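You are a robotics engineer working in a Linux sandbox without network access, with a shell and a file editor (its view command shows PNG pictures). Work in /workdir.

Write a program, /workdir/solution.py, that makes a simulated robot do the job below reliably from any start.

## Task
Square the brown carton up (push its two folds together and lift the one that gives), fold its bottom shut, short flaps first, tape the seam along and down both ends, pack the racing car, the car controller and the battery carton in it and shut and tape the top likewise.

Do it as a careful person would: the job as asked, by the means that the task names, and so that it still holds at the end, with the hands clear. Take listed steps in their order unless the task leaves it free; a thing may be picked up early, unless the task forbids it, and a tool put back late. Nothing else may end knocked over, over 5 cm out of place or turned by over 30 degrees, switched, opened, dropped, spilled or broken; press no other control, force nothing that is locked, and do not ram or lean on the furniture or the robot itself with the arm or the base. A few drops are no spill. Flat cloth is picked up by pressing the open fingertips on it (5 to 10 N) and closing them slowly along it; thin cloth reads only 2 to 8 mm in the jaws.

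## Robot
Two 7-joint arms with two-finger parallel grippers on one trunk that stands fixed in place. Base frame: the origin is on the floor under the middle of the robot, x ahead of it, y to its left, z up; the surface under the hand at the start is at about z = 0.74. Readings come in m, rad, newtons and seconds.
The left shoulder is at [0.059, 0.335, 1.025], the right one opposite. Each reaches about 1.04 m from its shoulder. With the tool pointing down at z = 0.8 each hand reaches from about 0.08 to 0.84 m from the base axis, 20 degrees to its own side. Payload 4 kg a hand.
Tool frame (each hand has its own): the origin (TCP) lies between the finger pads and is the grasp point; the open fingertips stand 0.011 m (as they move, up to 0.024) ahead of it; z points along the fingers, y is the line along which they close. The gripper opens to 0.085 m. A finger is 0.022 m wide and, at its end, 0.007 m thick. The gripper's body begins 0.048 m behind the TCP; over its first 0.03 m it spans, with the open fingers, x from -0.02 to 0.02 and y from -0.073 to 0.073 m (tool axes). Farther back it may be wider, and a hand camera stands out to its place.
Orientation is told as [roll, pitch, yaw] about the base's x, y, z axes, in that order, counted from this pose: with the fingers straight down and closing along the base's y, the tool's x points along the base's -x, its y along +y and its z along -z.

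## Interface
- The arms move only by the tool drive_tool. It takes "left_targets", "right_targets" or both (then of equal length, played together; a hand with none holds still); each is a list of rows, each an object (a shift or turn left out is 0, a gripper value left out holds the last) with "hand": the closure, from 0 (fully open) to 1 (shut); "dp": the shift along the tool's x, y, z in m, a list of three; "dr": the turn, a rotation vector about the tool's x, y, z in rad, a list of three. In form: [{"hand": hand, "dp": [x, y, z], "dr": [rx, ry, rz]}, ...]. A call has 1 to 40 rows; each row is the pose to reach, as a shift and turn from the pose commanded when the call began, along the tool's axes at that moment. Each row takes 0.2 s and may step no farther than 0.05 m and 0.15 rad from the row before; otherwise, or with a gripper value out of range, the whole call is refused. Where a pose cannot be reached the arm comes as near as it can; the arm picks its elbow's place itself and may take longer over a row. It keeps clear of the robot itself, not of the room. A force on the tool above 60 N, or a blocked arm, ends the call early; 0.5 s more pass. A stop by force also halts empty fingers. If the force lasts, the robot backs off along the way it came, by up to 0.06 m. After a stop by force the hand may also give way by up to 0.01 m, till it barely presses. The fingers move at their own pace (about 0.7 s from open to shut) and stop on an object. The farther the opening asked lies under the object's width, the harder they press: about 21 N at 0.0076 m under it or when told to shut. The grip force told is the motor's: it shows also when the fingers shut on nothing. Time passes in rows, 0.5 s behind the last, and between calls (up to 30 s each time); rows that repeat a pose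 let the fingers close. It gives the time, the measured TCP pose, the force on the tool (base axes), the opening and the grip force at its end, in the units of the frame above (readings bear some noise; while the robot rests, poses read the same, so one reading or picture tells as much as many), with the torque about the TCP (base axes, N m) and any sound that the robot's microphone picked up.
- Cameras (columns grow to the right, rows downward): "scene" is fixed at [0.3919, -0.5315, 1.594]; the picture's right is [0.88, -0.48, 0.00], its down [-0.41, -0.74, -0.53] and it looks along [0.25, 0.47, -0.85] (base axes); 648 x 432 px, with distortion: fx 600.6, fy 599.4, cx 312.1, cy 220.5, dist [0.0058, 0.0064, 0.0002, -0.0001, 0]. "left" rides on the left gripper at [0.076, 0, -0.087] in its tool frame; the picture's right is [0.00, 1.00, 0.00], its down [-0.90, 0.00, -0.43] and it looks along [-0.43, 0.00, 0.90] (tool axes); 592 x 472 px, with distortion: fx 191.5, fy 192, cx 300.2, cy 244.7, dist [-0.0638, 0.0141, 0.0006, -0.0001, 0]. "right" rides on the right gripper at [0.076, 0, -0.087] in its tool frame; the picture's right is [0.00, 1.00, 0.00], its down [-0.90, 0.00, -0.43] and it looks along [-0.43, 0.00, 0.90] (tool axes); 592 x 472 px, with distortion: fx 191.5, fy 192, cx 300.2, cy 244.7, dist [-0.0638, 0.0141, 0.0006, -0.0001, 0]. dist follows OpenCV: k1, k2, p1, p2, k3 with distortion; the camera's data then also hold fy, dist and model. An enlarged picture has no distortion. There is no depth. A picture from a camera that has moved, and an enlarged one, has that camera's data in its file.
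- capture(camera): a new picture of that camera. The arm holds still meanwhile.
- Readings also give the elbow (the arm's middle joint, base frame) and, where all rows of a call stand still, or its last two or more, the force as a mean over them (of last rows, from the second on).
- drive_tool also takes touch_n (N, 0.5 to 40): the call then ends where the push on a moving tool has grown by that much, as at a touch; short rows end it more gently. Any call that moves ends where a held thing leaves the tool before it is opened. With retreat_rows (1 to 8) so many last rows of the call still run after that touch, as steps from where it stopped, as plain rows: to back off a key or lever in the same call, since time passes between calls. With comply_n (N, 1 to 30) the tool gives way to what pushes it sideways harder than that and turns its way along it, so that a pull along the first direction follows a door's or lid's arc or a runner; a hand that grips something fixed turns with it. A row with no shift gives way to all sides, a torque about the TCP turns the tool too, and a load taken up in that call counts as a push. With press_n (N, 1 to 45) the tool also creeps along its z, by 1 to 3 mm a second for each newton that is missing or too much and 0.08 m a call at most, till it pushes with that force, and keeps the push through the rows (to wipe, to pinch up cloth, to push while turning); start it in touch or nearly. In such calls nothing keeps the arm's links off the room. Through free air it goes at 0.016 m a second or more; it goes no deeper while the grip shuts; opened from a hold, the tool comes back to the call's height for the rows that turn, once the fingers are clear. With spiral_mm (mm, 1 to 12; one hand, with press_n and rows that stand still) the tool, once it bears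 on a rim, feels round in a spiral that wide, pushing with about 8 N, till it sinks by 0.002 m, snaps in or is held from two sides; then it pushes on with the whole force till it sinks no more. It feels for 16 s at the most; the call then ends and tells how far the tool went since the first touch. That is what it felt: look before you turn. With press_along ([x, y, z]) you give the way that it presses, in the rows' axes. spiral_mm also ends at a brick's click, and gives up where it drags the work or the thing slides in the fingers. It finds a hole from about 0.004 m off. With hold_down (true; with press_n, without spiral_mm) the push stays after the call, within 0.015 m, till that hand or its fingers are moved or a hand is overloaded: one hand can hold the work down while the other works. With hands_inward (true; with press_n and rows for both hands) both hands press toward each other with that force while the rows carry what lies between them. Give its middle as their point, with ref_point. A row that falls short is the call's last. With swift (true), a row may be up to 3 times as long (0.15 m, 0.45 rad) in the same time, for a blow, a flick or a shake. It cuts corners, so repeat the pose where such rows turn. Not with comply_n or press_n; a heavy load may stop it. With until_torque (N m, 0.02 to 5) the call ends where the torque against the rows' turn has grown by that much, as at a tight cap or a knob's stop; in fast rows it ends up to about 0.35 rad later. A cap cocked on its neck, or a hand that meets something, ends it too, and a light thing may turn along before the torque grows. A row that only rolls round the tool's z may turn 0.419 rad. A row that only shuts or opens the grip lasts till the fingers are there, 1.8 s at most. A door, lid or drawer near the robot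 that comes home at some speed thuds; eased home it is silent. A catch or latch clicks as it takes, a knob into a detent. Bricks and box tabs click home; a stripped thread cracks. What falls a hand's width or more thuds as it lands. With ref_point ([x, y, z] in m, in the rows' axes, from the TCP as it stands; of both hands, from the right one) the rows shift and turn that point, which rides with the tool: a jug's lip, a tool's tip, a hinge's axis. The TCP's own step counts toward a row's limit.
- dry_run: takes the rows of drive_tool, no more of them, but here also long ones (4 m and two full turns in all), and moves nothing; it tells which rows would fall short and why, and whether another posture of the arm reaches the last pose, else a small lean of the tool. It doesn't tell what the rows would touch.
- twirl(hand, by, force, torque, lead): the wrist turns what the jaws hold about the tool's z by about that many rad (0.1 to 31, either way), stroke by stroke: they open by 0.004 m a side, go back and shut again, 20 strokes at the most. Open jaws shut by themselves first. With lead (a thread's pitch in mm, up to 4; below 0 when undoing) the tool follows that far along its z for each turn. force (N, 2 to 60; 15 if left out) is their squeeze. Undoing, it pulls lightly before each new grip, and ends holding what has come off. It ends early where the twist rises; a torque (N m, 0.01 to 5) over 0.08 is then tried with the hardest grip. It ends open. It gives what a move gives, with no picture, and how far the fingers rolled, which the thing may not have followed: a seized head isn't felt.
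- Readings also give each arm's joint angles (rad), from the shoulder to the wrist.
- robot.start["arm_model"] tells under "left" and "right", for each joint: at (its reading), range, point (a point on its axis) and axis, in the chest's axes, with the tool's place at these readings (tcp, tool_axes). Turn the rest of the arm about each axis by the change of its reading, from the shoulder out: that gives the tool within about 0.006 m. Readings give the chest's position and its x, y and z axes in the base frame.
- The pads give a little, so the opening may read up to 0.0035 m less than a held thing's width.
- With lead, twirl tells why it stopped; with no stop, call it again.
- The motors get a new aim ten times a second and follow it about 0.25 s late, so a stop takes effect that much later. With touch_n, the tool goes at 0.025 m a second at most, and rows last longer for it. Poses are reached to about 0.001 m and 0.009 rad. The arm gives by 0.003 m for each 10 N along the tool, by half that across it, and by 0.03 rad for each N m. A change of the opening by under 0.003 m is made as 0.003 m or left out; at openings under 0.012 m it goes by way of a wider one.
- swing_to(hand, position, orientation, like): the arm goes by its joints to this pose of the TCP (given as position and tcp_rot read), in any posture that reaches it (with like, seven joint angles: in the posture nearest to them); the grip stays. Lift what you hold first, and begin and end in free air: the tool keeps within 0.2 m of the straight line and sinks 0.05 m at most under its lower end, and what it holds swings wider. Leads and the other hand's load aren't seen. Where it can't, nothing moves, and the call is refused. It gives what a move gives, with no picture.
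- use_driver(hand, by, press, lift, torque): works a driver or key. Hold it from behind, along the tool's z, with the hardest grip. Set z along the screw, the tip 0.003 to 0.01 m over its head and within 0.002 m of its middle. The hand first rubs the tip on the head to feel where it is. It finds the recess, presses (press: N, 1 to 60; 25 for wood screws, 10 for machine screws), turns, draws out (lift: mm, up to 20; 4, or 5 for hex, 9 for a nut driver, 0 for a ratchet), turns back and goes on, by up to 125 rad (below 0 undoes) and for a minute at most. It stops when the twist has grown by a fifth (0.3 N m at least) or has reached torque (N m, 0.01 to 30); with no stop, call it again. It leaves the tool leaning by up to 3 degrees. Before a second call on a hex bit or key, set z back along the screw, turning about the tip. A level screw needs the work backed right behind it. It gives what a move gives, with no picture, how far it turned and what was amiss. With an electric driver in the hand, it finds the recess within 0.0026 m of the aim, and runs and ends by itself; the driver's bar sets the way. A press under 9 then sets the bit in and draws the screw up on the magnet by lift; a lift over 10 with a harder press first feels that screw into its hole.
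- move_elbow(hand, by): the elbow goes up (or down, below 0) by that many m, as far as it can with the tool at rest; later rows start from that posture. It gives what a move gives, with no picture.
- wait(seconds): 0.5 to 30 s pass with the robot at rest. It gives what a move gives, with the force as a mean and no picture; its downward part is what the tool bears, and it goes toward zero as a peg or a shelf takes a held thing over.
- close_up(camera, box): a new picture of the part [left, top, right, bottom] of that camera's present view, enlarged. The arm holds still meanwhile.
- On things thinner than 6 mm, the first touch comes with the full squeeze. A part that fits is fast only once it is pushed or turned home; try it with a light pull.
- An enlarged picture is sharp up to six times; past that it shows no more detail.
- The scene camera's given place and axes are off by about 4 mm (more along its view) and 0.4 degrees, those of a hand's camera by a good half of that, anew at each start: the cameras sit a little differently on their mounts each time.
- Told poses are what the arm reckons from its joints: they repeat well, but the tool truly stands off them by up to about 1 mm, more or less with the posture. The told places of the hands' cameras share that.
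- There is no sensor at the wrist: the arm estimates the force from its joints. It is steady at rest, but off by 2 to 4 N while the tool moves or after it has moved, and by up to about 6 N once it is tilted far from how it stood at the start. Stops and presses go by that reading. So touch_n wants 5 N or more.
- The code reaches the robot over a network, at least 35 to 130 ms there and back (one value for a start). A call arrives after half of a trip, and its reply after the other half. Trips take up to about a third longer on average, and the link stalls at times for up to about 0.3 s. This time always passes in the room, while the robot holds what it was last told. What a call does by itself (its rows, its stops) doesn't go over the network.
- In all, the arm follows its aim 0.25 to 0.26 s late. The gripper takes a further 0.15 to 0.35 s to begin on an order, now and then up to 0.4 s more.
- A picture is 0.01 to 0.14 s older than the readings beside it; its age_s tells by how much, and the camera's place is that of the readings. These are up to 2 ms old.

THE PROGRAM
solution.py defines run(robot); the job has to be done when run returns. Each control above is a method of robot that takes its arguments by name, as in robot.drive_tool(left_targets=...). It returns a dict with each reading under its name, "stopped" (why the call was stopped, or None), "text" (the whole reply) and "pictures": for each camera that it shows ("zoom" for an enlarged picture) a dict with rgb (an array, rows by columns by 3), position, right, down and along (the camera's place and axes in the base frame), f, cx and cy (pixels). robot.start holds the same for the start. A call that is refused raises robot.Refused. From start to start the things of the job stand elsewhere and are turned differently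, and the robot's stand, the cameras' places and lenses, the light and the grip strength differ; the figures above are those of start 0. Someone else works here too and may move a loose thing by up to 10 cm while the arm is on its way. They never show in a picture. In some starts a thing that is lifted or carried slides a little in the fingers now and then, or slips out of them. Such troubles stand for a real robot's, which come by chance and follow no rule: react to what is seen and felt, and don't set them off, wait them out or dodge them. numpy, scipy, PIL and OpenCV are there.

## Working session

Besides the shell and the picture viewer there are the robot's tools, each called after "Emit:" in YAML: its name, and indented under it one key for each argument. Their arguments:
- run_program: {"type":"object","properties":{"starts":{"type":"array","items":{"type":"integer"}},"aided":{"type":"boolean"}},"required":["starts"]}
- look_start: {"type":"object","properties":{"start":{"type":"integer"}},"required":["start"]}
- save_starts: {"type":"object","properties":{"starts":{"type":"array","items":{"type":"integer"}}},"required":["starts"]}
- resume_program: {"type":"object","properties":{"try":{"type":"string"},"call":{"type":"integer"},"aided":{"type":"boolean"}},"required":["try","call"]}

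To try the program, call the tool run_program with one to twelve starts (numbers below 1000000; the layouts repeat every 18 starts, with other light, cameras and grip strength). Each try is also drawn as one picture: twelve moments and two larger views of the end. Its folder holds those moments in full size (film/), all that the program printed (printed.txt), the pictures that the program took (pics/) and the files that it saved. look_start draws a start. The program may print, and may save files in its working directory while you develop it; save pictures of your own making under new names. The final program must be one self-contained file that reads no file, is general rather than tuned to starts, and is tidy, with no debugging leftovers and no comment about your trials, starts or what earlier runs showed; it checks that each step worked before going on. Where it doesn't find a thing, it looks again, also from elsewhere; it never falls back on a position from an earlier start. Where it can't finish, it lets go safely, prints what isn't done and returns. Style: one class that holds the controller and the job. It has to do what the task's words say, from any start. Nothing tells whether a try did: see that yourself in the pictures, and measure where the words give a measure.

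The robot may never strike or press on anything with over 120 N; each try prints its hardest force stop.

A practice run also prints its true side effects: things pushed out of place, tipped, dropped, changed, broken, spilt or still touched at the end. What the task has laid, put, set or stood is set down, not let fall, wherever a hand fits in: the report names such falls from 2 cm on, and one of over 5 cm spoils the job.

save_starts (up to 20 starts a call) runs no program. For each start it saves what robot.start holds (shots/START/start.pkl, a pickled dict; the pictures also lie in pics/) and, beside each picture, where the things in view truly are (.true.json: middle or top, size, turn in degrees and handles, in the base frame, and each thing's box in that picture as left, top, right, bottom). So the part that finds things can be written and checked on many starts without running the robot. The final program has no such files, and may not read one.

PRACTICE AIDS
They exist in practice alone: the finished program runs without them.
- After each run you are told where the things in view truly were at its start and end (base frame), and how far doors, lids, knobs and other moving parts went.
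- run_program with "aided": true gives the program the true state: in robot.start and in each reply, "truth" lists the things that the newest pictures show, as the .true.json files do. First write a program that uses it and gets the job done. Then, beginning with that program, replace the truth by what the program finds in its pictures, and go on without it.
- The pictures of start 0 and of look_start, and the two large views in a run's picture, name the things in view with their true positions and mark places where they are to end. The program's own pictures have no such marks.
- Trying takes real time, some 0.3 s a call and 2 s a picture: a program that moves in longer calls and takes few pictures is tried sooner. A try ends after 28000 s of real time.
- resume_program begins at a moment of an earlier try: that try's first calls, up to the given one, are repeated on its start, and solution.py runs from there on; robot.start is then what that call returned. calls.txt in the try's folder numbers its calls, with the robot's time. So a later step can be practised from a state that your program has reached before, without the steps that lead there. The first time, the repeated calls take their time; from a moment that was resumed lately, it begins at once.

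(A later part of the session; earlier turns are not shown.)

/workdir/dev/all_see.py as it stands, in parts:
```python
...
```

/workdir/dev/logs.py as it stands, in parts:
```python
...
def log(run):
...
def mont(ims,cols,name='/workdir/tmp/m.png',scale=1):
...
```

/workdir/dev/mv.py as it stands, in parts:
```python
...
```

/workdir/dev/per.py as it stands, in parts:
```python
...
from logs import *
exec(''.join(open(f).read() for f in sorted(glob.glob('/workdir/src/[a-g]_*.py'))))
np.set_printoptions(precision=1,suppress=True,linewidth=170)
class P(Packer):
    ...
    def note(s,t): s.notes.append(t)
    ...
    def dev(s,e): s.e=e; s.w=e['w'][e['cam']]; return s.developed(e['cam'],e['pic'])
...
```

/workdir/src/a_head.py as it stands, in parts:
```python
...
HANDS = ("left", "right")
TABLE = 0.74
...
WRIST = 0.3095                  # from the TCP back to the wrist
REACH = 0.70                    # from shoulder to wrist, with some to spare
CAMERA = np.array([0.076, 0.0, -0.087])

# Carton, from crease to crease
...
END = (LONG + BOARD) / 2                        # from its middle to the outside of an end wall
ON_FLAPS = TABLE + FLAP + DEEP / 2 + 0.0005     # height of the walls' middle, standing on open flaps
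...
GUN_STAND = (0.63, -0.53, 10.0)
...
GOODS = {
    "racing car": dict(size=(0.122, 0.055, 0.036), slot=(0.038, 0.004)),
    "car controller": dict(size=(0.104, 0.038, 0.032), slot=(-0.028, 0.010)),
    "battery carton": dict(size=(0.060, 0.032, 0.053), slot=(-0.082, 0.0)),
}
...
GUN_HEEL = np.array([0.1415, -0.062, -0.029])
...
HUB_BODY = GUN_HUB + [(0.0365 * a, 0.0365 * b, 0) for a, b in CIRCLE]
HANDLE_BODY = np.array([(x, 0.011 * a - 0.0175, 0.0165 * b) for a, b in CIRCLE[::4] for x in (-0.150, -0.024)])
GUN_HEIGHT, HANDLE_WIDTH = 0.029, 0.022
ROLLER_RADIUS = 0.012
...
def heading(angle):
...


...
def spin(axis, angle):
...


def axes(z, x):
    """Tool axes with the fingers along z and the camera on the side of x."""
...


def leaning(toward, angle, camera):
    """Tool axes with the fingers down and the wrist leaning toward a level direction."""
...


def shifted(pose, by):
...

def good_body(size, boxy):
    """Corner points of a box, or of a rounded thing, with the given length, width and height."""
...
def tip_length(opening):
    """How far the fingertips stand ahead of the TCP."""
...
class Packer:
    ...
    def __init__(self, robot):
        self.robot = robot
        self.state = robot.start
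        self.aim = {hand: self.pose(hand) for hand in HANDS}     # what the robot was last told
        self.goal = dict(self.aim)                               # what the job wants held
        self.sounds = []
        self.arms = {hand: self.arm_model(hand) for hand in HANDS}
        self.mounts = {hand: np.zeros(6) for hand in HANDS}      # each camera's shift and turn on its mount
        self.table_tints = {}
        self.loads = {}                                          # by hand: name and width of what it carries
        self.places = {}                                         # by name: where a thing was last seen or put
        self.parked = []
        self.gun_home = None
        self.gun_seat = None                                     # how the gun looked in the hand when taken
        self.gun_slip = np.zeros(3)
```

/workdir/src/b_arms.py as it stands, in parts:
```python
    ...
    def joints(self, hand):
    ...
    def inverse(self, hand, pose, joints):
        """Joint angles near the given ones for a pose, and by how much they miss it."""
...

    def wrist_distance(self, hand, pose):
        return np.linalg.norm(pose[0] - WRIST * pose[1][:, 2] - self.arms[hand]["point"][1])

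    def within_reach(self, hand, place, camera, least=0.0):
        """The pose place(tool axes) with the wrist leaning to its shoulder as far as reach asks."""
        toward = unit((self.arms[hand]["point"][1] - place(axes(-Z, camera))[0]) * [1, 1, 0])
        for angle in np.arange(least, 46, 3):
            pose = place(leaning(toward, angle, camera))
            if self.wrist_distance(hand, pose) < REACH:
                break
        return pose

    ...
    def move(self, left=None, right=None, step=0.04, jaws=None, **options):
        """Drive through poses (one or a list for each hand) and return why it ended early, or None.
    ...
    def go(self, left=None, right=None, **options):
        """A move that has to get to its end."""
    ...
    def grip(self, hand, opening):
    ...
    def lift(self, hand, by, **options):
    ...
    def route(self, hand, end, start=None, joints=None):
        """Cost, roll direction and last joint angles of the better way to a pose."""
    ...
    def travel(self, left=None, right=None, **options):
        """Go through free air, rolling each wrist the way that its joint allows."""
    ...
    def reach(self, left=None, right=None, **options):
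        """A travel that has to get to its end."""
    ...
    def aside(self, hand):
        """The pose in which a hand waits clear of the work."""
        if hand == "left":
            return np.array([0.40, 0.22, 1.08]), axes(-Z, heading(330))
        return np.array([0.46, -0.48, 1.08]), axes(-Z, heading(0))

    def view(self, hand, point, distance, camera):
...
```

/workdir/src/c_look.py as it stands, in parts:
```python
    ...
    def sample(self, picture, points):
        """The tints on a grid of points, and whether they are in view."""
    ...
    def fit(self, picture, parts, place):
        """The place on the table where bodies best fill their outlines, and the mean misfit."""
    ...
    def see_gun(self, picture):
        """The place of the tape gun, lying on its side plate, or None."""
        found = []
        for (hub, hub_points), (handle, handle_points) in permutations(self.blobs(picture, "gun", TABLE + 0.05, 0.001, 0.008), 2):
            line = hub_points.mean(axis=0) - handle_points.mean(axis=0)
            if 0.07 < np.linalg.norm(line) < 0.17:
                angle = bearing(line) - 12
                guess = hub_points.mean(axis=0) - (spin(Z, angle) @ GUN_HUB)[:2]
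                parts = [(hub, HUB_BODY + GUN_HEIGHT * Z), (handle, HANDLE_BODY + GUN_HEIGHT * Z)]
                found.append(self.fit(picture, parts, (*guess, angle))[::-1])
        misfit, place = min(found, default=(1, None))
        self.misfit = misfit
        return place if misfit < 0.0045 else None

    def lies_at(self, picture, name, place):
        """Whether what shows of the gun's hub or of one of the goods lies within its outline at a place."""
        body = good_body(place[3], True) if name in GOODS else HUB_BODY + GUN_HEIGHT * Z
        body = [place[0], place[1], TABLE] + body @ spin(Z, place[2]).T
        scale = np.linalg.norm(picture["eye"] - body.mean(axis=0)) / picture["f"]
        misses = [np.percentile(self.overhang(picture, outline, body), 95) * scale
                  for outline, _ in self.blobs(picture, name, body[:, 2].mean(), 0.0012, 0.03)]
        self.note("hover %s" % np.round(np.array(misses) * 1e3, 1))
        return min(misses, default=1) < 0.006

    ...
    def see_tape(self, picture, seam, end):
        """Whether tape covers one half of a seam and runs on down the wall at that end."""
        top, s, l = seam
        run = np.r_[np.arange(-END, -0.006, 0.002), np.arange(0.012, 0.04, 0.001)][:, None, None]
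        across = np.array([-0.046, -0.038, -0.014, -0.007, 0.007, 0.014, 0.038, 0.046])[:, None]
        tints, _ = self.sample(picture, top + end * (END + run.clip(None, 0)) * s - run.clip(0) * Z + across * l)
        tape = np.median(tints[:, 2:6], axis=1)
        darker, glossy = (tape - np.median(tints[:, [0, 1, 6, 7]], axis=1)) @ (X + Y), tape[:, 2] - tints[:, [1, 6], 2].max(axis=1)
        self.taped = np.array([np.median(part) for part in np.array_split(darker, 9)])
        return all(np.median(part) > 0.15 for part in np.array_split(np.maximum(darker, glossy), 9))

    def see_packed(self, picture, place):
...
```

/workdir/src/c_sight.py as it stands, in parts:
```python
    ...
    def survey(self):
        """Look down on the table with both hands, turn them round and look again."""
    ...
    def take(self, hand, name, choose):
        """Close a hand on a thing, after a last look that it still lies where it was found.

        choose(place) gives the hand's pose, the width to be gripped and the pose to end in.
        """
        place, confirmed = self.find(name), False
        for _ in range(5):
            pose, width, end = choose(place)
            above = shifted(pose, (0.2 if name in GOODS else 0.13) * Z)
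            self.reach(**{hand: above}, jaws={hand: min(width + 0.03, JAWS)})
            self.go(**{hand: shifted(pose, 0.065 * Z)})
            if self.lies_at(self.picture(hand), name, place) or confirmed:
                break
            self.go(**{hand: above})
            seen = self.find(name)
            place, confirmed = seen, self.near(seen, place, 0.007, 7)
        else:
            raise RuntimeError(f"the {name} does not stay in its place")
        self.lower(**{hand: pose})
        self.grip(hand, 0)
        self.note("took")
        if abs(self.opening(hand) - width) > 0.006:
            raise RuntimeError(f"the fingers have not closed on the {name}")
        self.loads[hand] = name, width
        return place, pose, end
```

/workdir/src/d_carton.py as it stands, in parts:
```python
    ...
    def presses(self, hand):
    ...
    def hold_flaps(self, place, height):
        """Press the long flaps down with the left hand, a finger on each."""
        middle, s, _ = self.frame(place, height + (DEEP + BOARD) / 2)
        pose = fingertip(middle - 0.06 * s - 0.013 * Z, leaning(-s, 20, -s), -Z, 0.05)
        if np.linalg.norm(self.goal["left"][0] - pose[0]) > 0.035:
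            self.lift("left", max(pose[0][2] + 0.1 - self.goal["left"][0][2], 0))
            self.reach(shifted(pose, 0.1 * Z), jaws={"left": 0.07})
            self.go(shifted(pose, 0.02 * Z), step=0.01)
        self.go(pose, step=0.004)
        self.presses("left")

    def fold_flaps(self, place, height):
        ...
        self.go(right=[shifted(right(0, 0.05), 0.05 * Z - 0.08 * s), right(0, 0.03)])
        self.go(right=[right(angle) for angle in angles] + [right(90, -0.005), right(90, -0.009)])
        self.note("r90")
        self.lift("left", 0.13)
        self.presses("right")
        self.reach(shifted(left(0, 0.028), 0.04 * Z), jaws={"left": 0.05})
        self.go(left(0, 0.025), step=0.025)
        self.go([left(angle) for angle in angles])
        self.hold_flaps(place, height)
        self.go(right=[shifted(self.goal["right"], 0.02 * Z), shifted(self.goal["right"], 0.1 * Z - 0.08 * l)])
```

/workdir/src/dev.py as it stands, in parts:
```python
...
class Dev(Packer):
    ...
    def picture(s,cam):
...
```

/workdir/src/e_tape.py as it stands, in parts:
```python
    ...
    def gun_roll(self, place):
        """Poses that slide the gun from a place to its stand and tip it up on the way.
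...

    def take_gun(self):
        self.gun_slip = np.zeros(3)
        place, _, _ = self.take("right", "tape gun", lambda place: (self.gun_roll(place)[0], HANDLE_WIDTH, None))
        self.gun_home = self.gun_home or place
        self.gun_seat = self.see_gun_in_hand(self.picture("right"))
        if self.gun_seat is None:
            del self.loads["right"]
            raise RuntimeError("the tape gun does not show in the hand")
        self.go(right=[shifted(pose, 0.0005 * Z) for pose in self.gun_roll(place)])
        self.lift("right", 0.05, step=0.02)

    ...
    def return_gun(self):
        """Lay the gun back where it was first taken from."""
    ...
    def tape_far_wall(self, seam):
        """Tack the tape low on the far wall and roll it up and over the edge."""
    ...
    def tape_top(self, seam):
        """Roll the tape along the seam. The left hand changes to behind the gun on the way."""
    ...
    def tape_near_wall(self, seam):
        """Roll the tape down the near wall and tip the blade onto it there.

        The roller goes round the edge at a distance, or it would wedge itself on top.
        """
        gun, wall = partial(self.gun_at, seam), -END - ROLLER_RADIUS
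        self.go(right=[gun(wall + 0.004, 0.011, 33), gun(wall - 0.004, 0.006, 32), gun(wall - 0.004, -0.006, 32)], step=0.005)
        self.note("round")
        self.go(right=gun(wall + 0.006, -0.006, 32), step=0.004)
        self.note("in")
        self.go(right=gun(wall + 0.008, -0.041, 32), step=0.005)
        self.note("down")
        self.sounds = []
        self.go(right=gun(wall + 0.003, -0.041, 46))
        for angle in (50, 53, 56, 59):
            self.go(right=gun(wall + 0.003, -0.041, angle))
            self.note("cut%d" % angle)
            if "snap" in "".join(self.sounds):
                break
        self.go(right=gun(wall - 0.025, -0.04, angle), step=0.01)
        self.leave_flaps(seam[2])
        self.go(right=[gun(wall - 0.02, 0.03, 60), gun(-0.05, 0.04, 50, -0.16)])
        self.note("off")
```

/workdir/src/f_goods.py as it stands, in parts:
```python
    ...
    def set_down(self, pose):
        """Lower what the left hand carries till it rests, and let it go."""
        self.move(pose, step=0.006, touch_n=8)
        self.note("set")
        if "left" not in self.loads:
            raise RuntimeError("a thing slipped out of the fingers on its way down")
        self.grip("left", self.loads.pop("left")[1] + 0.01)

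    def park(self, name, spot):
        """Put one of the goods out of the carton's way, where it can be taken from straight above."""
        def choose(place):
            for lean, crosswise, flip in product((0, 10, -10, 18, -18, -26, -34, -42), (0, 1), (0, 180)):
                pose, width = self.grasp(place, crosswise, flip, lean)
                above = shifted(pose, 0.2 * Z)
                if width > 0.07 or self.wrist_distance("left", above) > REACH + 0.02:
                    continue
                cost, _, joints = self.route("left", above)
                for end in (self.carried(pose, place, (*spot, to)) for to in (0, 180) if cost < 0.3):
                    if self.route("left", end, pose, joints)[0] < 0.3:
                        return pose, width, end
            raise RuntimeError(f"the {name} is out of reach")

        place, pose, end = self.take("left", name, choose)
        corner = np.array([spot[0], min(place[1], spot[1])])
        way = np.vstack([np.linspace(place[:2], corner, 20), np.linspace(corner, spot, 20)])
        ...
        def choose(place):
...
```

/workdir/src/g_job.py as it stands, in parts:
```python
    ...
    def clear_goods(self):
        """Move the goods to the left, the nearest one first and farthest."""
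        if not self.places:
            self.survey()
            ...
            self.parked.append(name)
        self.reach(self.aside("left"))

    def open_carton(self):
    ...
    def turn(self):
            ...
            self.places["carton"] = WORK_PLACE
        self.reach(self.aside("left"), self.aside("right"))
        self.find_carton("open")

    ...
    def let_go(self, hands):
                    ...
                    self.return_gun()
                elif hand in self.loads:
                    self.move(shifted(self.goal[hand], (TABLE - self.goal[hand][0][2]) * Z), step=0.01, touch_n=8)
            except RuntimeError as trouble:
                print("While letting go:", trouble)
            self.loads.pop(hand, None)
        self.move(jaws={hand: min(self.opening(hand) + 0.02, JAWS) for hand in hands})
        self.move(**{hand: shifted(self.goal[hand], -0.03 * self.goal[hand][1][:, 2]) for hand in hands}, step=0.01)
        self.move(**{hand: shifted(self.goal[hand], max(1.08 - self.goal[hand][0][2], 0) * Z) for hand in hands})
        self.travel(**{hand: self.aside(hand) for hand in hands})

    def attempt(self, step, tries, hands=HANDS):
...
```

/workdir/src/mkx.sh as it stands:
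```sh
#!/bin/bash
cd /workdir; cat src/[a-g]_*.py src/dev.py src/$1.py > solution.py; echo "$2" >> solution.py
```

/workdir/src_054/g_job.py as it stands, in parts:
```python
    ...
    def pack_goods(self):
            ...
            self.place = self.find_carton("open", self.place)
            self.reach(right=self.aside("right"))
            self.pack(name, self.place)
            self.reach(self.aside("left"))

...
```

```bash
cd /workdir; sed -n 66,110p runs/059_start13/dev.txt | cut -c1-150; for r in 2 4 6 7; do echo $r; grep -E "  (pressed|wall|corner|top|top2|edge|round|in|down|cut5.) " runs/059_start$r/dev.txt | sed -E 's/L \[[^]]*\] //' | cut -c1-80 | tr -s ' ' | tr '\n' '|'; echo; done
```

```text
t328    top2 L [ 1.2 -0.4  0.4] R [-1.   4.  -0.3] w 60.3 23.2 rip, rip, rip
t335    edge L [ 1.1  0.8 14.1] R [ 1.1  3.1 -0.3] w 50.5 22.9 rip
t335 inhand #29 [ 3.2 -0.4  3.5] mis 0.5 err [-2.8  1.4 -4.1] true beta 3.6
t337    round L [ 1.6  0.6 13.6] R [0.1 2.4 3.5] w 50.5 24.1 
t339    in L [ 1.4  0.5 13.6] R [-0.2  3.1  2.8] w 50.5 24.1 
t341    down L [ 1.6  0.3 13.7] R [-1.   3.4  6.2] w 50.5 29.9 rip
t342    cut50 L [ 2.7 -1.  12.9] R [-2.   3.8  7.4] w 50.5 32.8 rip
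t344    cut53 L [-0.2  1.1 12.3] R [-1.6  2.9  9.9] w 51.6 33.6 rip
t345    cut56 L [ 0.3  1.  12.6] R [-1.9  2.8 11. ] w 50.8 34.5 
t346    cut59 L [ 0.6  0.8 12.4] R [-2.9  4.2 11.4] w 50.8 34.8 
t352    off L [ 0.3 -0.8  1.3] R [-0.4  3.2 -4.3] w 59.7 22.0 snap
t355 inhand #30 [5.9 2.2 1.3] mis 0.5 err [-2.5 -0.5 -5.4] true beta 0.6
t373 see #31 bottom up 0.487 -0.151 18 True err [ 0.5 -1.  -0.4] sc 1.47 [ 9. 12. 12. 12.] 0.4 wall 91 z 0.876 bt=2
t378 tape #32 -1 False [15. 24. 37. 51. 58. 57.  4.  3.  5.]
t379 tape #33 -1 False [32. 39. 49. 58. 60. 55.  3.  3.  4.]
t379 TROUBLE the tape does not cover the seam and both ends []
t383 STEP tape
t393 see #35 gun 0.594 -0.562 29 err [ 0.  -1.3 -0.1] mis 0.5
t396    hover [97.2  0.8] L [ 1.   1.2 12.4] R [-0.1  1.1  2. ] w 71.9 51.9 
t396 hover #36 tape gun True err [ 0.  -1.3 -0.1]
t401    took L [ 1.1  1.  12.4] R [1.6 0.5 3.7] w 71.9 22.0 
t401 inhand #37 [ 1.5 -1.7 -0.5] mis 0.6 err [-3.5  0.3 -3.2] true beta -0.1
t410 inhand #38 [ 2.7 -0.1  0.2] mis 0.4 err [-1.8  0.3 -3.5] true beta 0.5
t412 inhand #39 [2.2 1.9 1.6] mis 0.4 err [-2.1 -0.6 -4.9] true beta 0.4
t414    pressed L [ 0.7  0.8 12.7] R [ 4.5  4.8 -3.8] w 71.9 22.3 
t417    wall L [ 0.4  0.8 12.4] R [ 5.   2.2 -4. ] w 71.9 22.9 rip, rip
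t418    corner L [ 0.9  0.6 12.3] R [3.3 2.8 1.3] w 71.9 22.0 rip
t422    top L [ 0.5  0.1 12.1] R [1.7 3.2 5.3] w 71.6 27.3 rip
t423   STOP [('leave_flaps', 1070)] stopped in row 3 (left hand): the held thing 
t429    top2 L [-0.3 -0.1  0.6] R [1.4 2.  3.2] w 59.7 22.3 rip rip, rip, rip
t436    edge L [-0.9 -0.6 15.4] R [ 1.   3.3 -1.5] w 51.3 22.3 rip
t436 inhand #40 [-0.2  1.   2.1] mis 0.5 err [-1.9  0.7 -4.6] true beta 1.1
t438    round L [-1.  -0.7 15.3] R [ 0.2  3.7 -3.4] w 51.3 22.0 
t439    in L [-0.5 -1.  14.8] R [-5.3  2.3 -4.6] w 51.3 22.9 rip
t441    down L [-0.6 -0.6 15.1] R [-4.8  1.4 -4. ] w 51.3 23.2 rip
t443    cut50 L [-0.8 -0.6 14.9] R [-0.6  3.8 -3.1] w 51.3 22.9 snap
t449    off L [ 2.  -0.1 -0.7] R [ 0.9  2.5 -3.9] w 60.0 22.3 
t453 inhand #41 [2.4 1.9 3.5] mis 0.5 err [-1.2 -0.6 -4.8] true beta 2.1
t471 see #42 bottom up 0.486 -0.151 18 True err [-0.6 -0.6  0. ] sc 1.48 [ 9. 10. 12. 12.] 0.4 wall 91 z 0.876 
t476 tape #43 -1 False [14. 24. 36. 50. 58. 56. 29. 26. 27.]
t478 tape #44 -1 True [31. 39. 48. 58. 60. 55. 31. 30. 29.]
t481 tape #45 1 True [68. 64. 57. 47. 39. 29. 75. 71. 66.]
t481 STEP turn
t487 see #46 bottom up 0.486 -0.151 18 True err [-0.6 -0.9  0. ] sc 1.47 [ 9. 10. 12. 12.] 0.5 wall 91 z 0.876 
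t502    squeeze L [-7.9 20.8  6.2] R [  6.1 -21.1   1.4] w 60.9 62.3 
2
t316 pressed R [ 5.3 1.4 -3. ] w 51.9 22.0 |t318 wall R [ 6.2 2. -2.6] w 51.9 22.3 rip, rip|t320 corner R [ 2.5 -0.8 -0.4] w 51.9 22.0 rip|t323 top R [ 0.8 -1.1 8.8] w 51.9 26.7 rip|t330 top2 R [ 2.9 -0.6 6. ] w 60.0 22.3 rip rip, rip, rip|t336 edge R [ 2.2 -1.3 4. ] w 51.3 22.3 rip|t339 round R [-1.1 -2.3 -1.2] w 51.3 22.0 rip|t340 in R [-6.2 -3.6 -0.9] w 51.3 22.9 |t342 down R [-5.2 -4.4 -0.1] w 51.3 23.2 rip|t344 cut50 R [-1.6 -2.8 -1.4] w 51.3 22.9 snap|t645 pressed R [ 4.6 0.6 -2.5] w 51.3 22.0 rip|t647 wall R [ 3.9 0.5 -2.5] w 51.3 22.0 rip|t649 corner R [ 3.5 -1. -0.9] w 51.3 22.0 |t652 top R [1.7 1. 8.8] w 51.3 22.0 rip, rip|t658 top2 R [ 2.5 -2.3 6.1] w 60.3 22.3 rip, rip, rip|t665 edge R [ 2.2 -0.5 3.4] w 51.6 22.3 rip|t667 round R [-2.6 -1.5 -0.8] w 51.3 22.0 rip|t668 in R [-4.9 -4.6 -0.6] w 51.3 22.9 |t671 down R [-3.9 -4.7 -0.6] w 51.3 23.2 rip, snap, rip|t672 cut50 R [-3.6 -5.1 -0.8] w 51.3 22.9 snap|
4
t312 pressed R [ 4.3 3. -3.4] w 52.0 22.4 rip|t314 wall R [ 3.6 1.3 -3.7] w 52.0 22.4 rip|t316 corner R [ 2.8 1.2 -2.1] w 52.0 22.1 |t320 top R [0.9 2.2 7.6] w 52.0 22.1 rip, rip|t326 top2 R [1.1 1.7 4.8] w 60.1 22.4 rip, rip, rip|t331 edge R [1. 1.8 3.2] w 51.2 22.4 rip|t334 round R [-1.5 0.4 -1.8] w 51.2 22.1 |t335 in R [-6.1 -0.1 -1.9] w 51.5 23.1 rip|t337 down R [-6.6 -0.5 -2.8] w 51.5 23.7 rip|t339 cut50 R [-2.5 -1. -3.6] w 51.5 22.9 snap|t662 pressed R [ 4.9 3.1 -3. ] w 52.8 22.4 rip|t665 wall R [ 5.4 2.4 -4.3] w 52.8 22.4 rip|t666 corner R [ 2.9 1.5 -2.2] w 52.8 22.1 |t670 top R [1.9 2.2 9.4] w 52.8 22.1 rip, rip|t676 top2 R [2.3 1.1 4.3] w 59.5 22.4 rip, rip, rip|t683 edge R [2. 0.5 3.5] w 52.0 22.4 rip|t686 round R [-3. 0.7 -1.7] w 52.0 22.1 |t687 in R [-5.3 0.8 -2.1] w 51.5 23.1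 rip|t689 down R [-5.5 -0.3 -1.1] w 51.5 23.1 rip, snap, rip|t691 cut50 R [-1.8 0. -1.3] w 52.0 23.1 snap|
6
t280 pressed R [ 8. -1.5 -2.6] w 51.2 22.4 rip|t283 wall R [ 8.6 0.1 -3.8] w 51.2 22.4 rip|t284 corner R [ 6.4 0.4 -2.2] w 51.2 22.4 rip|t288 top R [ 3. -1. 9.4] w 51.2 22.1 rip|t294 top2 R [ 4.2 -2.3 7.3] w 60.5 22.4 rip, rip, rip|t300 edge R [ 2.4 -2.8 4.5] w 50.4 22.4 rip|t302 round R [ 3.7 -1.6 -2.2] w 50.4 22.1 |t304 in R [-4.5 -4.3 -0.7] w 50.4 22.4 rip|t306 down R [-5.4 -3.9 -0.5] w 50.4 22.7 rip|t308 cut50 R [-0.8 -2.6 -3.3] w 50.4 22.4 snap|t372 pressed R [ 8.4 0.7 -3.8] w 70.7 22.1 rip|t375 wall R [ 8.4 0.4 -3.5] w 71.2 22.4 rip|t376 corner R [ 4.7 -0.7 0.5] w 70.7 22.1 rip|t380 top R [ 4.4 -0.8 9.5] w 70.7 22.1 rip, rip|t386 top2 R [ 3.5 -1.2 6.9] w 60.0 22.4 rip, rip|t394 edge R [ 2.1 -2.6 6.8] w 51.2 22.4 rip|t396 round R [-0.6 -2.9 -0.7] w 51.2 22.1 |t397 in R [-4.9 -4.8 -2.9] w 51.2 22.4 rip|t399 down R [-2.6 -3.8 -1.5] w 51.2 22.7 rip|t401 cut50 R [ 0.7 -4. -1.5] w 51.2 22.7 snap|t472 pressed R [ 7.6 1.7 -1.9] w 70.7 22.1 rip|t474 wall R [ 8.7 -0.8 -3.6] w 70.7 22.4 rip|t476 corner R [4.4 0.3 0.3] w 70.7 22.1 |t479 top R [ 4.7 -1.1 5.7] w 70.7 22.1 rip, rip|t486 top2 R [ 2.6 -3.5 8. ] w 60.8 22.4 rip rip, rip|t492 edge R [ 4. -1.5 5. ] w 50.9 22.4 rip|t495 round R [ 0.2 -3.2 -2.3] w 50.9 22.1 |t496 in R [-4.3 -4.3 -1.1] w 50.9 22.4 rip|t499 down R [-3.3 -4.9 -1.1] w 50.9 22.7 rip|t500 cut50 R [ 1.5 -3.5 -0.9] w 50.9 22.7 snap|t569 pressed R [ 8.3 0.2 -1.4] w 71.2 22.1 rip|t571 wall R [ 6.9 0.1 -2.7] w 71.2 22.1 rip|t573 corner R [ 4.1 -1.2 1.3] w 71.2 22.1 |t576 top R [ 4.8 -1.1 6.3] w 71.2 22.1 rip, rip|t583 top2 R [ 3.2 -2.3 8.6] w 59.5 22.1 rip, rip, rip|t589 edge R [ 3.2 -1.2 5.1] w 50.9 22.4 rip|t591 round R [ 2.4 -1.7 -2.5] w 50.9 22.1 |t592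 in R [-2.4 -5.2 -2.1] w 50.9 22.1 rip|t595 down R [-3.5 -3.5 -1.4] w 50.9 22.4 rip|t596 cut50 R [ 1.8 -3.1 -2.9] w 50.9 22.4 snap|
7
t281 pressed R [ 7.6 1.9 -2.2] w 52.8 22.4 |t283 wall R [ 6.2 1.5 -3.6] w 52.8 22.4 rip, rip|t285 corner R [ 3.3 2. -0.5] w 52.8 22.0 rip|t288 top R [ 2.4 -0.3 8.2] w 52.8 25.5 rip|t295 top2 R [ 3.4 -0.7 5.5] w 59.5 22.4 rip, rip, rip|t301 edge R [ 1.8 -1.1 1.7] w 52.2 22.4 rip|t303 round R [-0.1 -0.5 -0.9] w 51.4 22.0 |t305 in R [-3.8 -1.4 -1.8] w 51.4 23.1 rip|t307 down R [-2.8 -2.8 -1.8] w 52.2 23.4 rip|t309 cut50 R [-1.1 -1.6 -2.1] w 52.2 22.7 snap|
```

```bash
cd /workdir; python - <<'E'
def sub(p,*pairs):
    t=open(p).read()
    for a,b in pairs:
        assert t.count(a)==1,(p,a,t.count(a)); t=t.replace(a,b)
    open(p,'w').write(t)
sub('src/a_head.py',
('''REACH = 0.70                    # from shoulder to wrist, with some to spare
''','''REACH = 0.70                    # from shoulder to wrist, with some to spare
ELBOW_ROOM = 0.36               # with the wrist nearer to the shoulder's axis, the arm turns over
'''),
('''        self.parked = []
''','''        self.taken_at = None                                     # the pose in which a hand last took a thing
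        self.parked = []
        self.tape_laid = False                                   # a strip is laid, but not looked at yet
'''),
('''GUN_HEIGHT, HANDLE_WIDTH''','''HANDLE_END = np.array([-0.130, -0.0175, 0.0])
GUN_HEIGHT, HANDLE_WIDTH'''))
sub('src/b_arms.py',
('''    def wrist_distance(self, hand, pose):
        return np.linalg.norm(pose[0] - WRIST * pose[1][:, 2] - self.arms[hand]["point"][1])
''','''    def wrist(self, hand, pose):
        """The way from the shoulder to the wrist."""
        return pose[0] - WRIST * pose[1][:, 2] - self.arms[hand]["point"][1]
'''),
('''with the wrist leaning to its shoulder as far as reach asks."""''','''with the wrist leaning to or from its shoulder as far as the arm needs."""'''),
('''        for angle in np.arange(least, 46, 3):
            pose = place(leaning(toward, angle, camera))
            if self.wrist_distance(hand, pose) < REACH:
''','''        for angle in sorted(range(-30, 46, 3), key=lambda angle: abs(angle - least)):
            pose = place(leaning(toward, angle, camera))
            wrist = self.wrist(hand, pose)
            if np.linalg.norm(wrist) < REACH and np.linalg.norm(wrist[:2]) > ELBOW_ROOM:
'''),
('''np.array([0.40, 0.22, 1.08]), axes(-Z, heading(330))
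        return np.array([0.46, -0.48, 1.08]), axes(-Z, heading(0))
''','''np.array([0.46, 0.24, 1.06]), axes(-Z, heading(330))
        return np.array([0.46, -0.48, 1.08]), axes(-Z, heading(0))

    def retire(self, *hands):
        """Take hands aside, and unwind an arm whose shoulder is turning over."""
        self.reach(**{hand: self.aside(hand) for hand in hands})
        for hand in hands:
            if abs(self.joints(hand)[0]) > 1.1:
                like = self.inverse(hand, self.aside(hand), np.r_[0, 0.3, 0, 1.5, 0, 1.4, self.joints(hand)[6].clip(-1, 1)])[0]
                self.state = self.robot.swing_to(hand=hand, position=self.state[hand + "_position"],
                                                 orientation=self.state[hand + "_tcp_rot"], like=like.tolist())
                self.aim[hand] = self.goal[hand] = self.pose(hand)
'''))
sub('src/c_sight.py',
('''        self.loads[hand] = name, width
''','''        self.loads[hand], self.taken_at = (name, width), pose
'''))
sub('src/c_look.py',
('''        """The place of the tape gun, lying on its side plate, or None."""
        found = []
        for (hub, hub_points), (handle, handle_points) in permutations(self.blobs(picture, "gun", TABLE + 0.05, 0.001, 0.008), 2):
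''','''        """The place of the tape gun and whether it lies upside down, or None.

        Upside down, its grey side plate hides the hub, and the place is that of its handle alone.
        """
        found, blobs = [], list(self.blobs(picture, "gun", TABLE + 0.05, 0.001, 0.008))
        for (hub, hub_points), (handle, handle_points) in permutations(blobs, 2):
'''),
('''                found.append(self.fit(picture, parts, (*guess, angle))[::-1])
''','''                place, misfit = self.fit(picture, parts, (*guess, angle))
                found.append((misfit, (*place, False)))
        for (handle, points), turn in product(blobs, (0, 180)):
            middle, sides, angle = cv2.minAreaRect(points)
            angle += turn + 90 * (sides[1] > sides[0])
            guess = middle - (spin(Z, angle) @ HANDLE_BODY.mean(axis=0))[:2]
            place, misfit = self.fit(picture, [(handle, HANDLE_BODY + 0.021 * Z)], (*guess, angle))
            plate = [(x, HANDLE_END[1] - 0.02, 2 * GUN_HEIGHT) for x in np.linspace(0, 0.08, 9)] @ spin(Z, place[2]).T
            tints, seen = self.sample(picture, [[[*place[:2], TABLE]]] + plate)
            self.note("plate %s %.1f" % (np.round(100 * tints[0] @ (X + Y)), misfit * 1e3))
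            if np.mean(seen & (tints @ (X + Y) < -0.25)) > 0.7:
                found.append((misfit + 0.001, (*place, True)))
'''),
('''"""Whether what shows of the gun's hub or of one of the goods lies within its outline at a place."""
        body = good_body(place[3], True) if name in GOODS else HUB_BODY + GUN_HEIGHT * Z
''','''"""Whether what shows of the gun or of one of the goods lies within its outline at a place."""
        if name in GOODS:
            body = good_body(place[3], True)
        else:
            body = HANDLE_BODY + 0.021 * Z if place[3] else HUB_BODY + GUN_HEIGHT * Z
'''),
('''        """Whether tape covers one half of a seam and runs on down the wall at that end."""''',
'''        """Whether tape covers one half of a seam and runs on down the wall at that end.

        Glare may hide it on a stretch of the top.
        """'''),
('''        return all(np.median(part) > 0.15 for part in np.array_split(np.maximum(darker, glossy), 9))
''','''        shows = [np.median(part) > 0.15 for part in np.array_split(np.maximum(darker, glossy), 9)]
        return sum(shows[:6]) >= 2 and all(shows[6:])
'''))
sub('src/d_carton.py',
('''        if np.linalg.norm(self.goal["left"][0] - pose[0]) > 0.035:
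            self.lift("left", max(pose[0][2] + 0.1 - self.goal["left"][0][2], 0))
            self.reach(shifted(pose, 0.1 * Z), jaws={"left": 0.07})
            self.go(shifted(pose, 0.02 * Z), step=0.01)
        self.go(pose, step=0.004)
        self.presses("left")
''','''        if np.linalg.norm(self.goal["left"][0] - pose[0]) > 0.035:
            self.lift("left", max(pose[0][2] + 0.1 - self.goal["left"][0][2], 0))
            self.reach(shifted(pose, 0.1 * Z), jaws={"left": 0.07})
            self.go(shifted(pose, 0.02 * Z), step=0.01)
        self.lift("left", pose[0][2] - self.goal["left"][0][2], step=0.004)
        self.presses("left")
'''))
sub('src/e_tape.py',
('''        self.gun_slip = np.zeros(3)
        place, _, _ = self.take("right", "tape gun", lambda place: (self.gun_roll(place)[0], HANDLE_WIDTH, None))
        self.gun_home = self.gun_home or place
''','''        def choose(place):
            if not place[3]:
                return self.gun_roll(place)[0], HANDLE_WIDTH, None
            point = [*place[:2], TABLE + 0.002 + tip_length(HANDLE_WIDTH)] + spin(Z, place[2]) @ HANDLE_END
            poses = [(point, axes(-Z, heading(place[2] + turn))) for turn in (180, 0)]
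            return min(poses, key=lambda pose: self.route("right", shifted(pose, 0.13 * Z))[0] > 0.3), HANDLE_WIDTH, None

        self.gun_slip = np.zeros(3)
        place, pose, _ = self.take("right", "tape gun", choose)
        if place[3]:
            self.right_gun(place, pose)
            place, _, _ = self.take("right", "tape gun", choose)
        self.gun_home = self.gun_home or place
'''),
('''    def take_gun(self):
''','''    def right_gun(self, place, pose):
        """Let an upside-down gun swing to hang by its handle's end, and lay it down the other way."""
        ahead, length = heading(GUN_STAND[2]), GUN_HEEL[0] + ROLLER_RADIUS - HANDLE_END[0]
        camera = ahead * np.sign(-heading(place[2]) @ pose[1][:, 0])

        def laying(angle, rise=0.0):
            head = np.array([GUN_STAND[0] + 0.08, GUN_STAND[1], TABLE + rise])
            point = head + spin(np.cross(Z, ahead), angle) @ (GUN_HEIGHT * Z - length * ahead)
            return point, leaning(-ahead, np.interp(angle, [0, 70], [10, 45]), camera)

        self.go(right=shifted(pose, (length + 0.02) * Z), step=0.02)
        self.note("hanging")
        self.reach(right=laying(70, 0.035))
        self.note("tilted")
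        self.go(right=[laying(angle) for angle in range(70, -1, -5)], step=0.015)
        self.note("laid")
        del self.loads["right"]
        self.places["tape gun"] = GUN_STAND
        self.grip("right", 0.055)
        self.lift("right", 0.15)

    def take_gun(self):
'''),
('''        The roller goes round the edge at a distance, or it would wedge itself on top.
        """
        gun, wall = partial(self.gun_at, seam), -END - ROLLER_RADIUS
        self.go(right=[gun(wall + 0.004, 0.011, 33), gun(wall - 0.004, 0.006, 32), gun(wall - 0.004, -0.006, 32)], step=0.005)
        self.note("round")
        self.go(right=gun(wall + 0.006, -0.006, 32), step=0.004)
        self.note("in")
        self.go(right=gun(wall + 0.008, -0.041, 32), step=0.005)
''','''        The roller goes round the edge at a distance, or it would wedge itself on top. A low handle
        keeps the blade off the wall, but it has to pass the shoulder.
        """
        gun, wall = partial(self.gun_at, seam), -END - ROLLER_RADIUS
        low = 32 if seam[0][2] > ON_FLAPS else 27
        self.go(right=[gun(wall + 0.004, 0.011, 32), gun(wall - 0.005, 0.006, low), gun(wall - 0.005, -0.006, low)], step=0.005)
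        self.note("round")
        self.go(right=gun(wall + 0.006, -0.006, low), step=0.004)
        self.note("in")
        self.go(right=gun(wall + 0.008, -0.041, low), step=0.005)
'''),
('''        self.go(right=gun(wall - 0.025, -0.04, angle), step=0.01)
''','''        self.tape_laid = True
        self.go(right=gun(wall - 0.025, -0.04, angle), step=0.01)
'''))
sub('src/f_goods.py',
('''        self.move(pose, step=0.006, touch_n=8)
        self.note("set")
        if "left" not in self.loads:
            raise RuntimeError("a thing slipped out of the fingers on its way down")
        self.grip("left", self.loads.pop("left")[1] + 0.01)
''','''        stop = self.move(pose, step=0.006, touch_n=8)
        self.note("set")
        if "left" not in self.loads or self.goal["left"][0][2] > pose[0][2] + 0.035:
            raise RuntimeError(f"a thing has not come down to its place: {stop}")
        self.grip("left", self.loads.pop("left")[1] + 0.01)

    def put_back(self):
        """Carry what the left hand holds back to where it was taken from."""
        above = shifted(self.taken_at, 0.21 * Z)
        self.lift("left", above[0][2] - self.goal["left"][0][2])
        self.reach(above)
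        self.go(shifted(self.taken_at, 0.03 * Z))
        self.set_down(self.taken_at)
'''),
('''self.wrist_distance("left", above) > REACH''','''np.linalg.norm(self.wrist("left", above)) > REACH'''),
('''        self.reach(right=self.aside("right"))
''','''        self.retire("right")
'''),
('''        self.reach(self.aside("left"))
''','''        self.retire("left")
'''))
t=open('src/g_job.py').read()
t=t.replace('self.reach(self.aside("left"), self.aside("right"))','self.retire(*HANDS)').replace('self.reach(self.aside("left"))','self.retire("left")')
open('src/g_job.py','w').write(t)
sub('src/g_job.py',
('''        self.hold_flaps(place, height)
        self.take_gun()
        self.tape_far_wall(seam)
        self.tape_top(seam)
        self.tape_near_wall(seam)
        self.return_gun()
        self.retire("left")
''','''        if not self.tape_laid:
            self.hold_flaps(place, height)
            self.take_gun()
            self.tape_far_wall(seam)
            self.tape_top(seam)
            self.tape_near_wall(seam)
            self.return_gun()
        self.lift("left", max(1.0 - self.goal["left"][0][2], 0))
        self.retire("left")
        if self.places["tape gun"] != self.gun_home:
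            self.take_gun()
            self.return_gun()
        self.tape_laid = False
'''),
('''                elif hand in self.loads:
                    self.move(shifted(self.goal[hand], (TABLE - self.goal[hand][0][2]) * Z), step=0.01, touch_n=8)
            except RuntimeError as trouble:
                print("While letting go:", trouble)
            self.loads.pop(hand, None)
''','''                elif hand in self.loads:
                    self.put_back()
            except RuntimeError as trouble:
                print("While letting go:", trouble)
            if self.loads.pop(hand, None):
                self.move(**{hand: shifted(self.goal[hand], (TABLE - self.goal[hand][0][2]) * Z)}, step=0.01, touch_n=8)
'''),
('''        self.travel(**{hand: self.aside(hand) for hand in hands})
''','''        try:
            self.retire(*hands)
        except (RuntimeError, self.robot.Refused) as trouble:
            print("While drawing back:", trouble)
'''))
E
cat > tmp/t3.py <<'E'
import sys; sys.path.insert(0,'/workdir/dev')
from per import *
L=log('059_start6'); s=P(L)
for i,e in enumerate(L):
    if e['tag']=='gun' and i<70:
        s.notes=[]; p=s.see_gun(s.dev(e)); t=e['truth'].get('red tape gun')
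        print(i,p and np.round(p,3).tolist(), p and t and ((np.array([*p[:2],0])+spin(Z,p[2])@[-0.087,-0.0175,0]-t['handles'][0])[:2]*1e3), t and t['yaw'], s.notes if i in(59,61,63,64) or i<30 else '')
E
python tmp/t3.py; python dev/all_see.py 059 gun
```

```text
3 [0.544, -0.576, -7.337, 0.0] None None ['plate [ 0. -0. -3. -6. -8. -9. -8. -7. -8.] 4.9', 'plate [ 0. 18. 53. 75. 76. 54. 16.  5.  2.] 4.5', 'plate [17. 44. 34. 33. 33. 38. 48. 55. 62.] 16.7', 'plate [5. 4. 5. 3. 2. 5. 8. 3. 5.] 17.2']
19 [0.544, -0.578, -7.037, 0.0] None None ['plate [ -3.  -4.  -3.  -4.  -9. -19. -36. -37. -31.] 0.9', 'plate [-6. 23. 52. 67. 69. 61. 41. -3. -8.] 0.9', 'plate [-51. -56.  -9.  -7.  -6.  -7.  -6.  -7.  -6.] 20.2', 'plate [-1. -1. -1. -1. -1. -1. -1. -1. -0.] 22.5']
30 [0.546, -0.578, -6.638, 0.0] [ 5.6 -1.7] -7.0 
41 [0.548, -0.577, -6.611, 0.0] [ 6.3 -1.2] -7.0 
52 [0.547, -0.576, -6.695, 0.0] [ 6.2 -1.2] -7.0 
59 None None 35.0 ['plate [-53. -55. -55. -55. -55. -56. -56. -55. -55.] 1.1', 'plate [-1. -3. -3. -2. -2. -1. -3. -3. -7.] 1.1']
60 None None 35.0 
61 [0.556, -0.433, 34.946, 1.0] [5.1 3.7] 35.0 ['plate [-59. -59. -54. -51. -51. -52. -53. -53. -54.] 1.1', 'plate [-2. -2. -3. -3. -4. -3. -6. -9. -9.] 1.0']
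62 [0.559, -0.431, 35.03, 1.0] [7.5 5.8] 35.0 
63 [0.546, -0.443, 33.882, 1.0] [-6.8 -5.4] 35.0 ['plate [-52. -53. -53. -54. -55. -55. -55. -56. -56.] 1.1', 'plate [ 1. -0. -1.  0. -0. -2. -1. -0. -5.] 1.1']
64 None None 35.0 []
65 [0.563, -0.428, 35.142, 1.0] None None 
67 None None 35.0 
68 None None 35.0 
69 [0.556, -0.434, 34.809, 1.0] [5.  3.4] 35.0 
/workdir/runs/059_start13
  1 gun [-0.9 -1.2  0.1] 3.4;  3 gun [-1.3 -1.3  0.2] 3.2;  24 gun [-0.8 -1.6  0.3] 0.6;  35 gun [ 0.  -1.3 -0.1] 0.5;
/workdir/runs/059_start2
  1 gun ? 2.7;  3 gun [0.5 1.8 0.5] 2.7;  24 gun [0.1 0.1 0.3] 0.6;  64 gun ? 0.7;
/workdir/runs/059_start3
  1 gun ? 3.8;  3 gun ? 3.3;
/workdir/runs/059_start4
  1 gun [-0.1 -0.5  1. ] 3.3;  3 gun [-0.5 -0.6  0.8] 2.1;  25 gun [-0.5 -0.1  0.9] 0.5;  58 gun [-0.3  0.1  0.5] 0.5;
/workdir/runs/059_start6
  1 gun None 4.8;  3 gun ? 3.4;  19 gun ? 0.9;  30 gun [-0.9 -0.4  0.4] 0.9;  41 gun [-0.2  0.1  0.4] 1.0;  52 gun [-0.4  0.   0.3] 0.9;  59 gun None 1000.0;  60 gun None 1000.0;  61 gun [-19.6  28.9  -0.1] 2.1;  62 gun [-17.3  31.1   0. ] 2.1;  63 gun [-30.3  18.6  -1.1] 2.1;  64 gun None 1000.0;  65 gun ? 2.5;  67 gun None 1000.0;  68 gun None 1000.0;  69 gun [-19.5  28.4  -0.2] 2.2;  70 gun [-18.2  31.1   0.3] 2.1;  71 gun [-30.7  18.7  -1.1] 2.2;  72 gun None 1000.0;  73 gun ? 2.5;
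/workdir/runs/059_start7
  1 gun [1.2 0.5 0.3] 3.6;  3 gun ? 3.3;  21 gun ? 0.6;
```

```bash
cd /workdir; python - <<'E'
def sub(p,*pairs):
    t=open(p).read()
    for a,b in pairs:
        assert t.count(a)==1,(p,a,t.count(a)); t=t.replace(a,b)
    open(p,'w').write(t)
sub('src/b_arms.py',('''                like = self.inverse(hand, self.aside(hand), np.r_[0, 0.3, 0, 1.5, 0, 1.4, self.joints(hand)[6].clip(-1, 1)])[0]
''',''),('like=like.tolist()','like=EASY_JOINTS'))
sub('src/a_head.py',('''CAMERA = np''','''EASY_JOINTS = [0.0, 0.3, 0.0, 1.5, 0.0, 1.4, 0.0]
CAMERA = np'''))
E
cat > dev/sub.py <<'E'
def sub(p,*pairs):
    p='/workdir/src/'+p+'.py'; t=open(p).read()
    for a,b in pairs:
        assert t.count(a)==1,(p,a,t.count(a)); t=t.replace(a,b)
    open(p,'w').write(t)
E
cat > src/x3.py <<'E'
def run(robot):
    s=Dev(robot)
    try:
        s.survey(); s.retire('left')
        def choose(place):
            point = [*place[:2], TABLE + 0.008 + tip_length(HANDLE_WIDTH)] + spin(Z, place[2]) @ HANDLE_END
            return (point, axes(-Z, heading(place[2]))), HANDLE_WIDTH, None
        place,pose,_=s.take('right','tape gun',choose); s.gun_home=place
        s.right_gun(place,pose); s.picture('scene'); print(s.T.get('red tape gun'))
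        s.take_gun(); s.return_gun(); s.picture('scene'); print(s.T.get('red tape gun'))
    finally:
        pickle.dump(s.log,open('log.pkl','wb')); pickle.dump(s.moves,open('moves.pkl','wb'))
E
src/mkx.sh x3 ""
```

```text
(no output)
```

Emit:
run_program:
  starts: [8]
  aided: true

```text
start 8: the program crashed; ended at 34 s after 22 calls; force stops 0; side effects: parcel gun on the floor; picture: runs/063_start8/film.png
truly, at the start (base frame, m): racing car middle [0.407, 0.065, 0.758], turned 96.0 degrees; brown carton inside top [0.599, -0.01, 0.828], turned -119.0 degrees; car controller middle [0.515, 0.179, 0.756], turned -117.0 degrees; battery carton middle [0.787, 0.203, 0.766], turned -27.0 degrees; spoiler middle [0.615, 0.355, 0.771], turned -90.0 degrees; brown carton back bottom flap middle [0.474, -0.135, 0.752], turned to 0.0 degrees (shut 90.0, open 0.0); brown carton right bottom flap middle [0.461, -0.168, 0.745], turned to -0.0 degrees (shut 90.0, open 0.0); brown carton back wall middle [0.557, -0.18, 0.752], turned to 178.0 degrees (shut 90.0, open 0.0); lamp bar middle [0.57, 0.428, 0.76], turned -90.0 degrees; brown carton right wall middle [0.54, -0.211, 0.745], turned to 2.0 degrees (shut 90.0, open 0.0); brown carton left bottom flap middle [0.576, 0.043, 0.749], turned to 0.0 degrees (shut 90.0, open 0.0); aerial tube middle [0.65, 0.485, 0.818], turned -90.0 degrees; brown carton front bottom flap middle [0.556, 0.014, 0.742], turned to 0.0 degrees (shut 90.0, open 0.0); bumper middle [0.57, 0.492, 0.762], turned -90.0 degrees; brown carton back top flap middle [0.639, -0.225, 0.752], turned to 0.0 degrees (shut 90.0, open 0.0); brown carton right top flap middle [0.619, -0.254, 0.745], turned to -0.0 degrees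 (shut 90.0, open 0.0)
truly, at the end (base frame, m): racing car middle [0.407, 0.065, 0.758], turned 96.0 degrees; brown carton inside top [0.599, -0.01, 0.828], turned -119.0 degrees; car controller middle [0.515, 0.179, 0.756], turned -117.0 degrees; battery carton middle [0.787, 0.203, 0.766], turned -27.0 degrees; spoiler middle [0.615, 0.355, 0.771], turned -90.0 degrees; lamp bar middle [0.57, 0.428, 0.76], turned -90.0 degrees; brown carton left bottom flap middle [0.576, 0.043, 0.749], turned to 0.0 degrees (shut 90.0, open 0.0); brown carton front bottom flap middle [0.556, 0.014, 0.742], turned to 0.0 degrees (shut 90.0, open 0.0); aerial tube middle [0.65, 0.485, 0.818], turned -90.0 degrees; bumper middle [0.57, 0.492, 0.762], turned -90.0 degrees; brown carton right top flap middle [0.619, -0.254, 0.745], turned to -0.0 degrees (shut 90.0, open 0.0); brown carton back top flap middle [0.639, -0.225, 0.752], turned to 0.0 degrees (shut 90.0, open 0.0); bumper middle [0.57, 0.542, 0.762], turned -90.0 degrees; brown carton left wall middle [0.655, -0.001, 0.749], turned to 2.0 degrees (shut 90.0, open 0.0); truck body middle [0.743, 0.435, 0.784], turned -90.0 degrees; brown carton right wall middle [0.54, -0.211, 0.745], turned to 2.0 degrees (shut 90.0, open 0.0)
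truly, parts that move: brown carton back bottom flap turns from 90 (shut) to 0 (open) degrees: 0 at the start, 0 to 0 on the way, 0 at the end; brown carton right bottom flap turns from 90 (shut) to 0 (open) degrees: -0 at the start, -0 to -0 on the way, -0 at the end; brown carton back wall turns from 90 (shut) to 0 (open) degrees: 178 at the start, 178 to 178 on the way, 178 at the end; brown carton right wall turns from 90 (shut) to 0 (open) degrees: 2 at the start, 2 to 2 on the way, 2 at the end; brown carton left bottom flap turns from 90 (shut) to 0 (open) degrees: 0 at the start, 0 to 0 on the way, 0 at the end; brown carton front bottom flap turns from 90 (shut) to 0 (open) degrees: 0 at the start, 0 to 0 on the way, 0 at the end; brown carton back top flap turns from 90 (shut) to 0 (open) degrees: 0 at the start, 0 to 0 on the way, 0 at the end; brown carton right top flap turns from 90 (shut) to 0 (open) degrees: -0 at the start, -0 to -0 on the way, -0 at the end
Traceback (most recent call last):
  File "solution.py", line 1477, in run
    s.right_gun(place,pose); s.picture('scene'); print(s.T.get('red tape gun'))
    ~~~~~~~~~~~^^^^^^^^^^^^
  File "solution.py", line 1051, in right_gun
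    self.reach(right=laying(70, 0.035))
    ~~~~~~~~~~^^^^^^^^^^^^^^^^^^^^^^^^^
  File "solution.py", line 373, in reach
    raise RuntimeError("a move ended early: " + stop)
RuntimeError: a move ended early: the tape gun slipped out of the fingers
```

```bash
cd /workdir; tail -8 runs/063_start8/dev.txt | cut -c1-160; python dev/mv.py 063_start8 15 40 Fp | sed -E 's/L\[[^]]*\] w[0-9]* p\[[^]]*\]//'; python - <<'E'
import sys,glob; sys.path.insert(0,'dev')
from logs import *
fs=sorted(glob.glob('runs/063_start8/film/*.png')); print([f[-10:] for f in fs])
mont([np.array(Image.open(f).convert('RGB')) for f in fs[-6:]],3,scale=0.7)
E
```

```text
t19    plate [-4. -5. -8. -5. -6.  1. -0.  1.  1.] 22.2 L [-0.4  0.2 -1.3] R [ 0.2 -1.2  0.9] w 0.0 0.0 
t19    plate [-0. -3. -0. -0. -1. -0. -1. -1.  0.] 22.7 L [-0.4  0.2 -1.3] R [ 0.2 -1.2  0.9] w 0.0 0.0 
t19 see #6 gun 0.532 -0.476 -11 err [-1.3 -0.7  0.5] mis 0.6
t21    hover [193.7] L [-1.1  0.3 -0.7] R [ 1.2 -1.6  2.6] w 0.0 52.2 
t21 hover #7 tape gun False err [-1.3 -0.7  0.5]
t26    took L [-1.1  0.4 -0.9] R [-0.9 -0.6  1.3] w 0.0 21.8 
t30    hanging L [-0.6  0.7 -0.8] R [ 0.5 -0.8 -1.8] w 0.0 21.8 
t34   STOP [('right_gun', 1051)] stopped in row 17 (right hand): the held thin
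15.2 take:790  R[2.2 0.  1.2] w51 p[ 401. -467.  901.]  
16.2 take:791  R[ 1.7 -1.9 -0.1] w51 p[ 401. -467.  836.]  
17.4 take:794  R[ 1.3 -0.5 -0.2] w51 p[ 401. -466.  902.]  
18.6 find:738  R[ 0.2 -1.2  0.9] w0 p[ 436. -476. 1013.]  
20.1 take:790  R[0.8 0.9 2.3] w52 p[ 400. -467.  902.]  
21.1 take:791  R[ 1.2 -1.6  2.6] w52 p[ 401. -467.  836.]  
24.5 take:799  R[-0.8 -0.5  2.1] w52 p[ 400. -467.  771.]  
26.4 take:800  R[-0.9 -0.6  1.3] w22 p[ 400. -467.  771.]  
30.3 right_gun:1049  R[ 0.5 -0.8 -1.8] w22 p[ 400. -467. 1076.]  
34.2 right_gun:1051  R[ 2.2 -1.5  0. ] w0 p[ 581. -524. 1057.] stopped in row 17 (right hand): the held thing lef 
['/00_0s.png', '/01_8s.png', '/02_8s.png', '03_15s.png', '04_15s.png', '05_21s.png', '06_21s.png', '07_26s.png', '08_26s.png', '09_34s.png', '10_34s.png', '11_34s.png']
```

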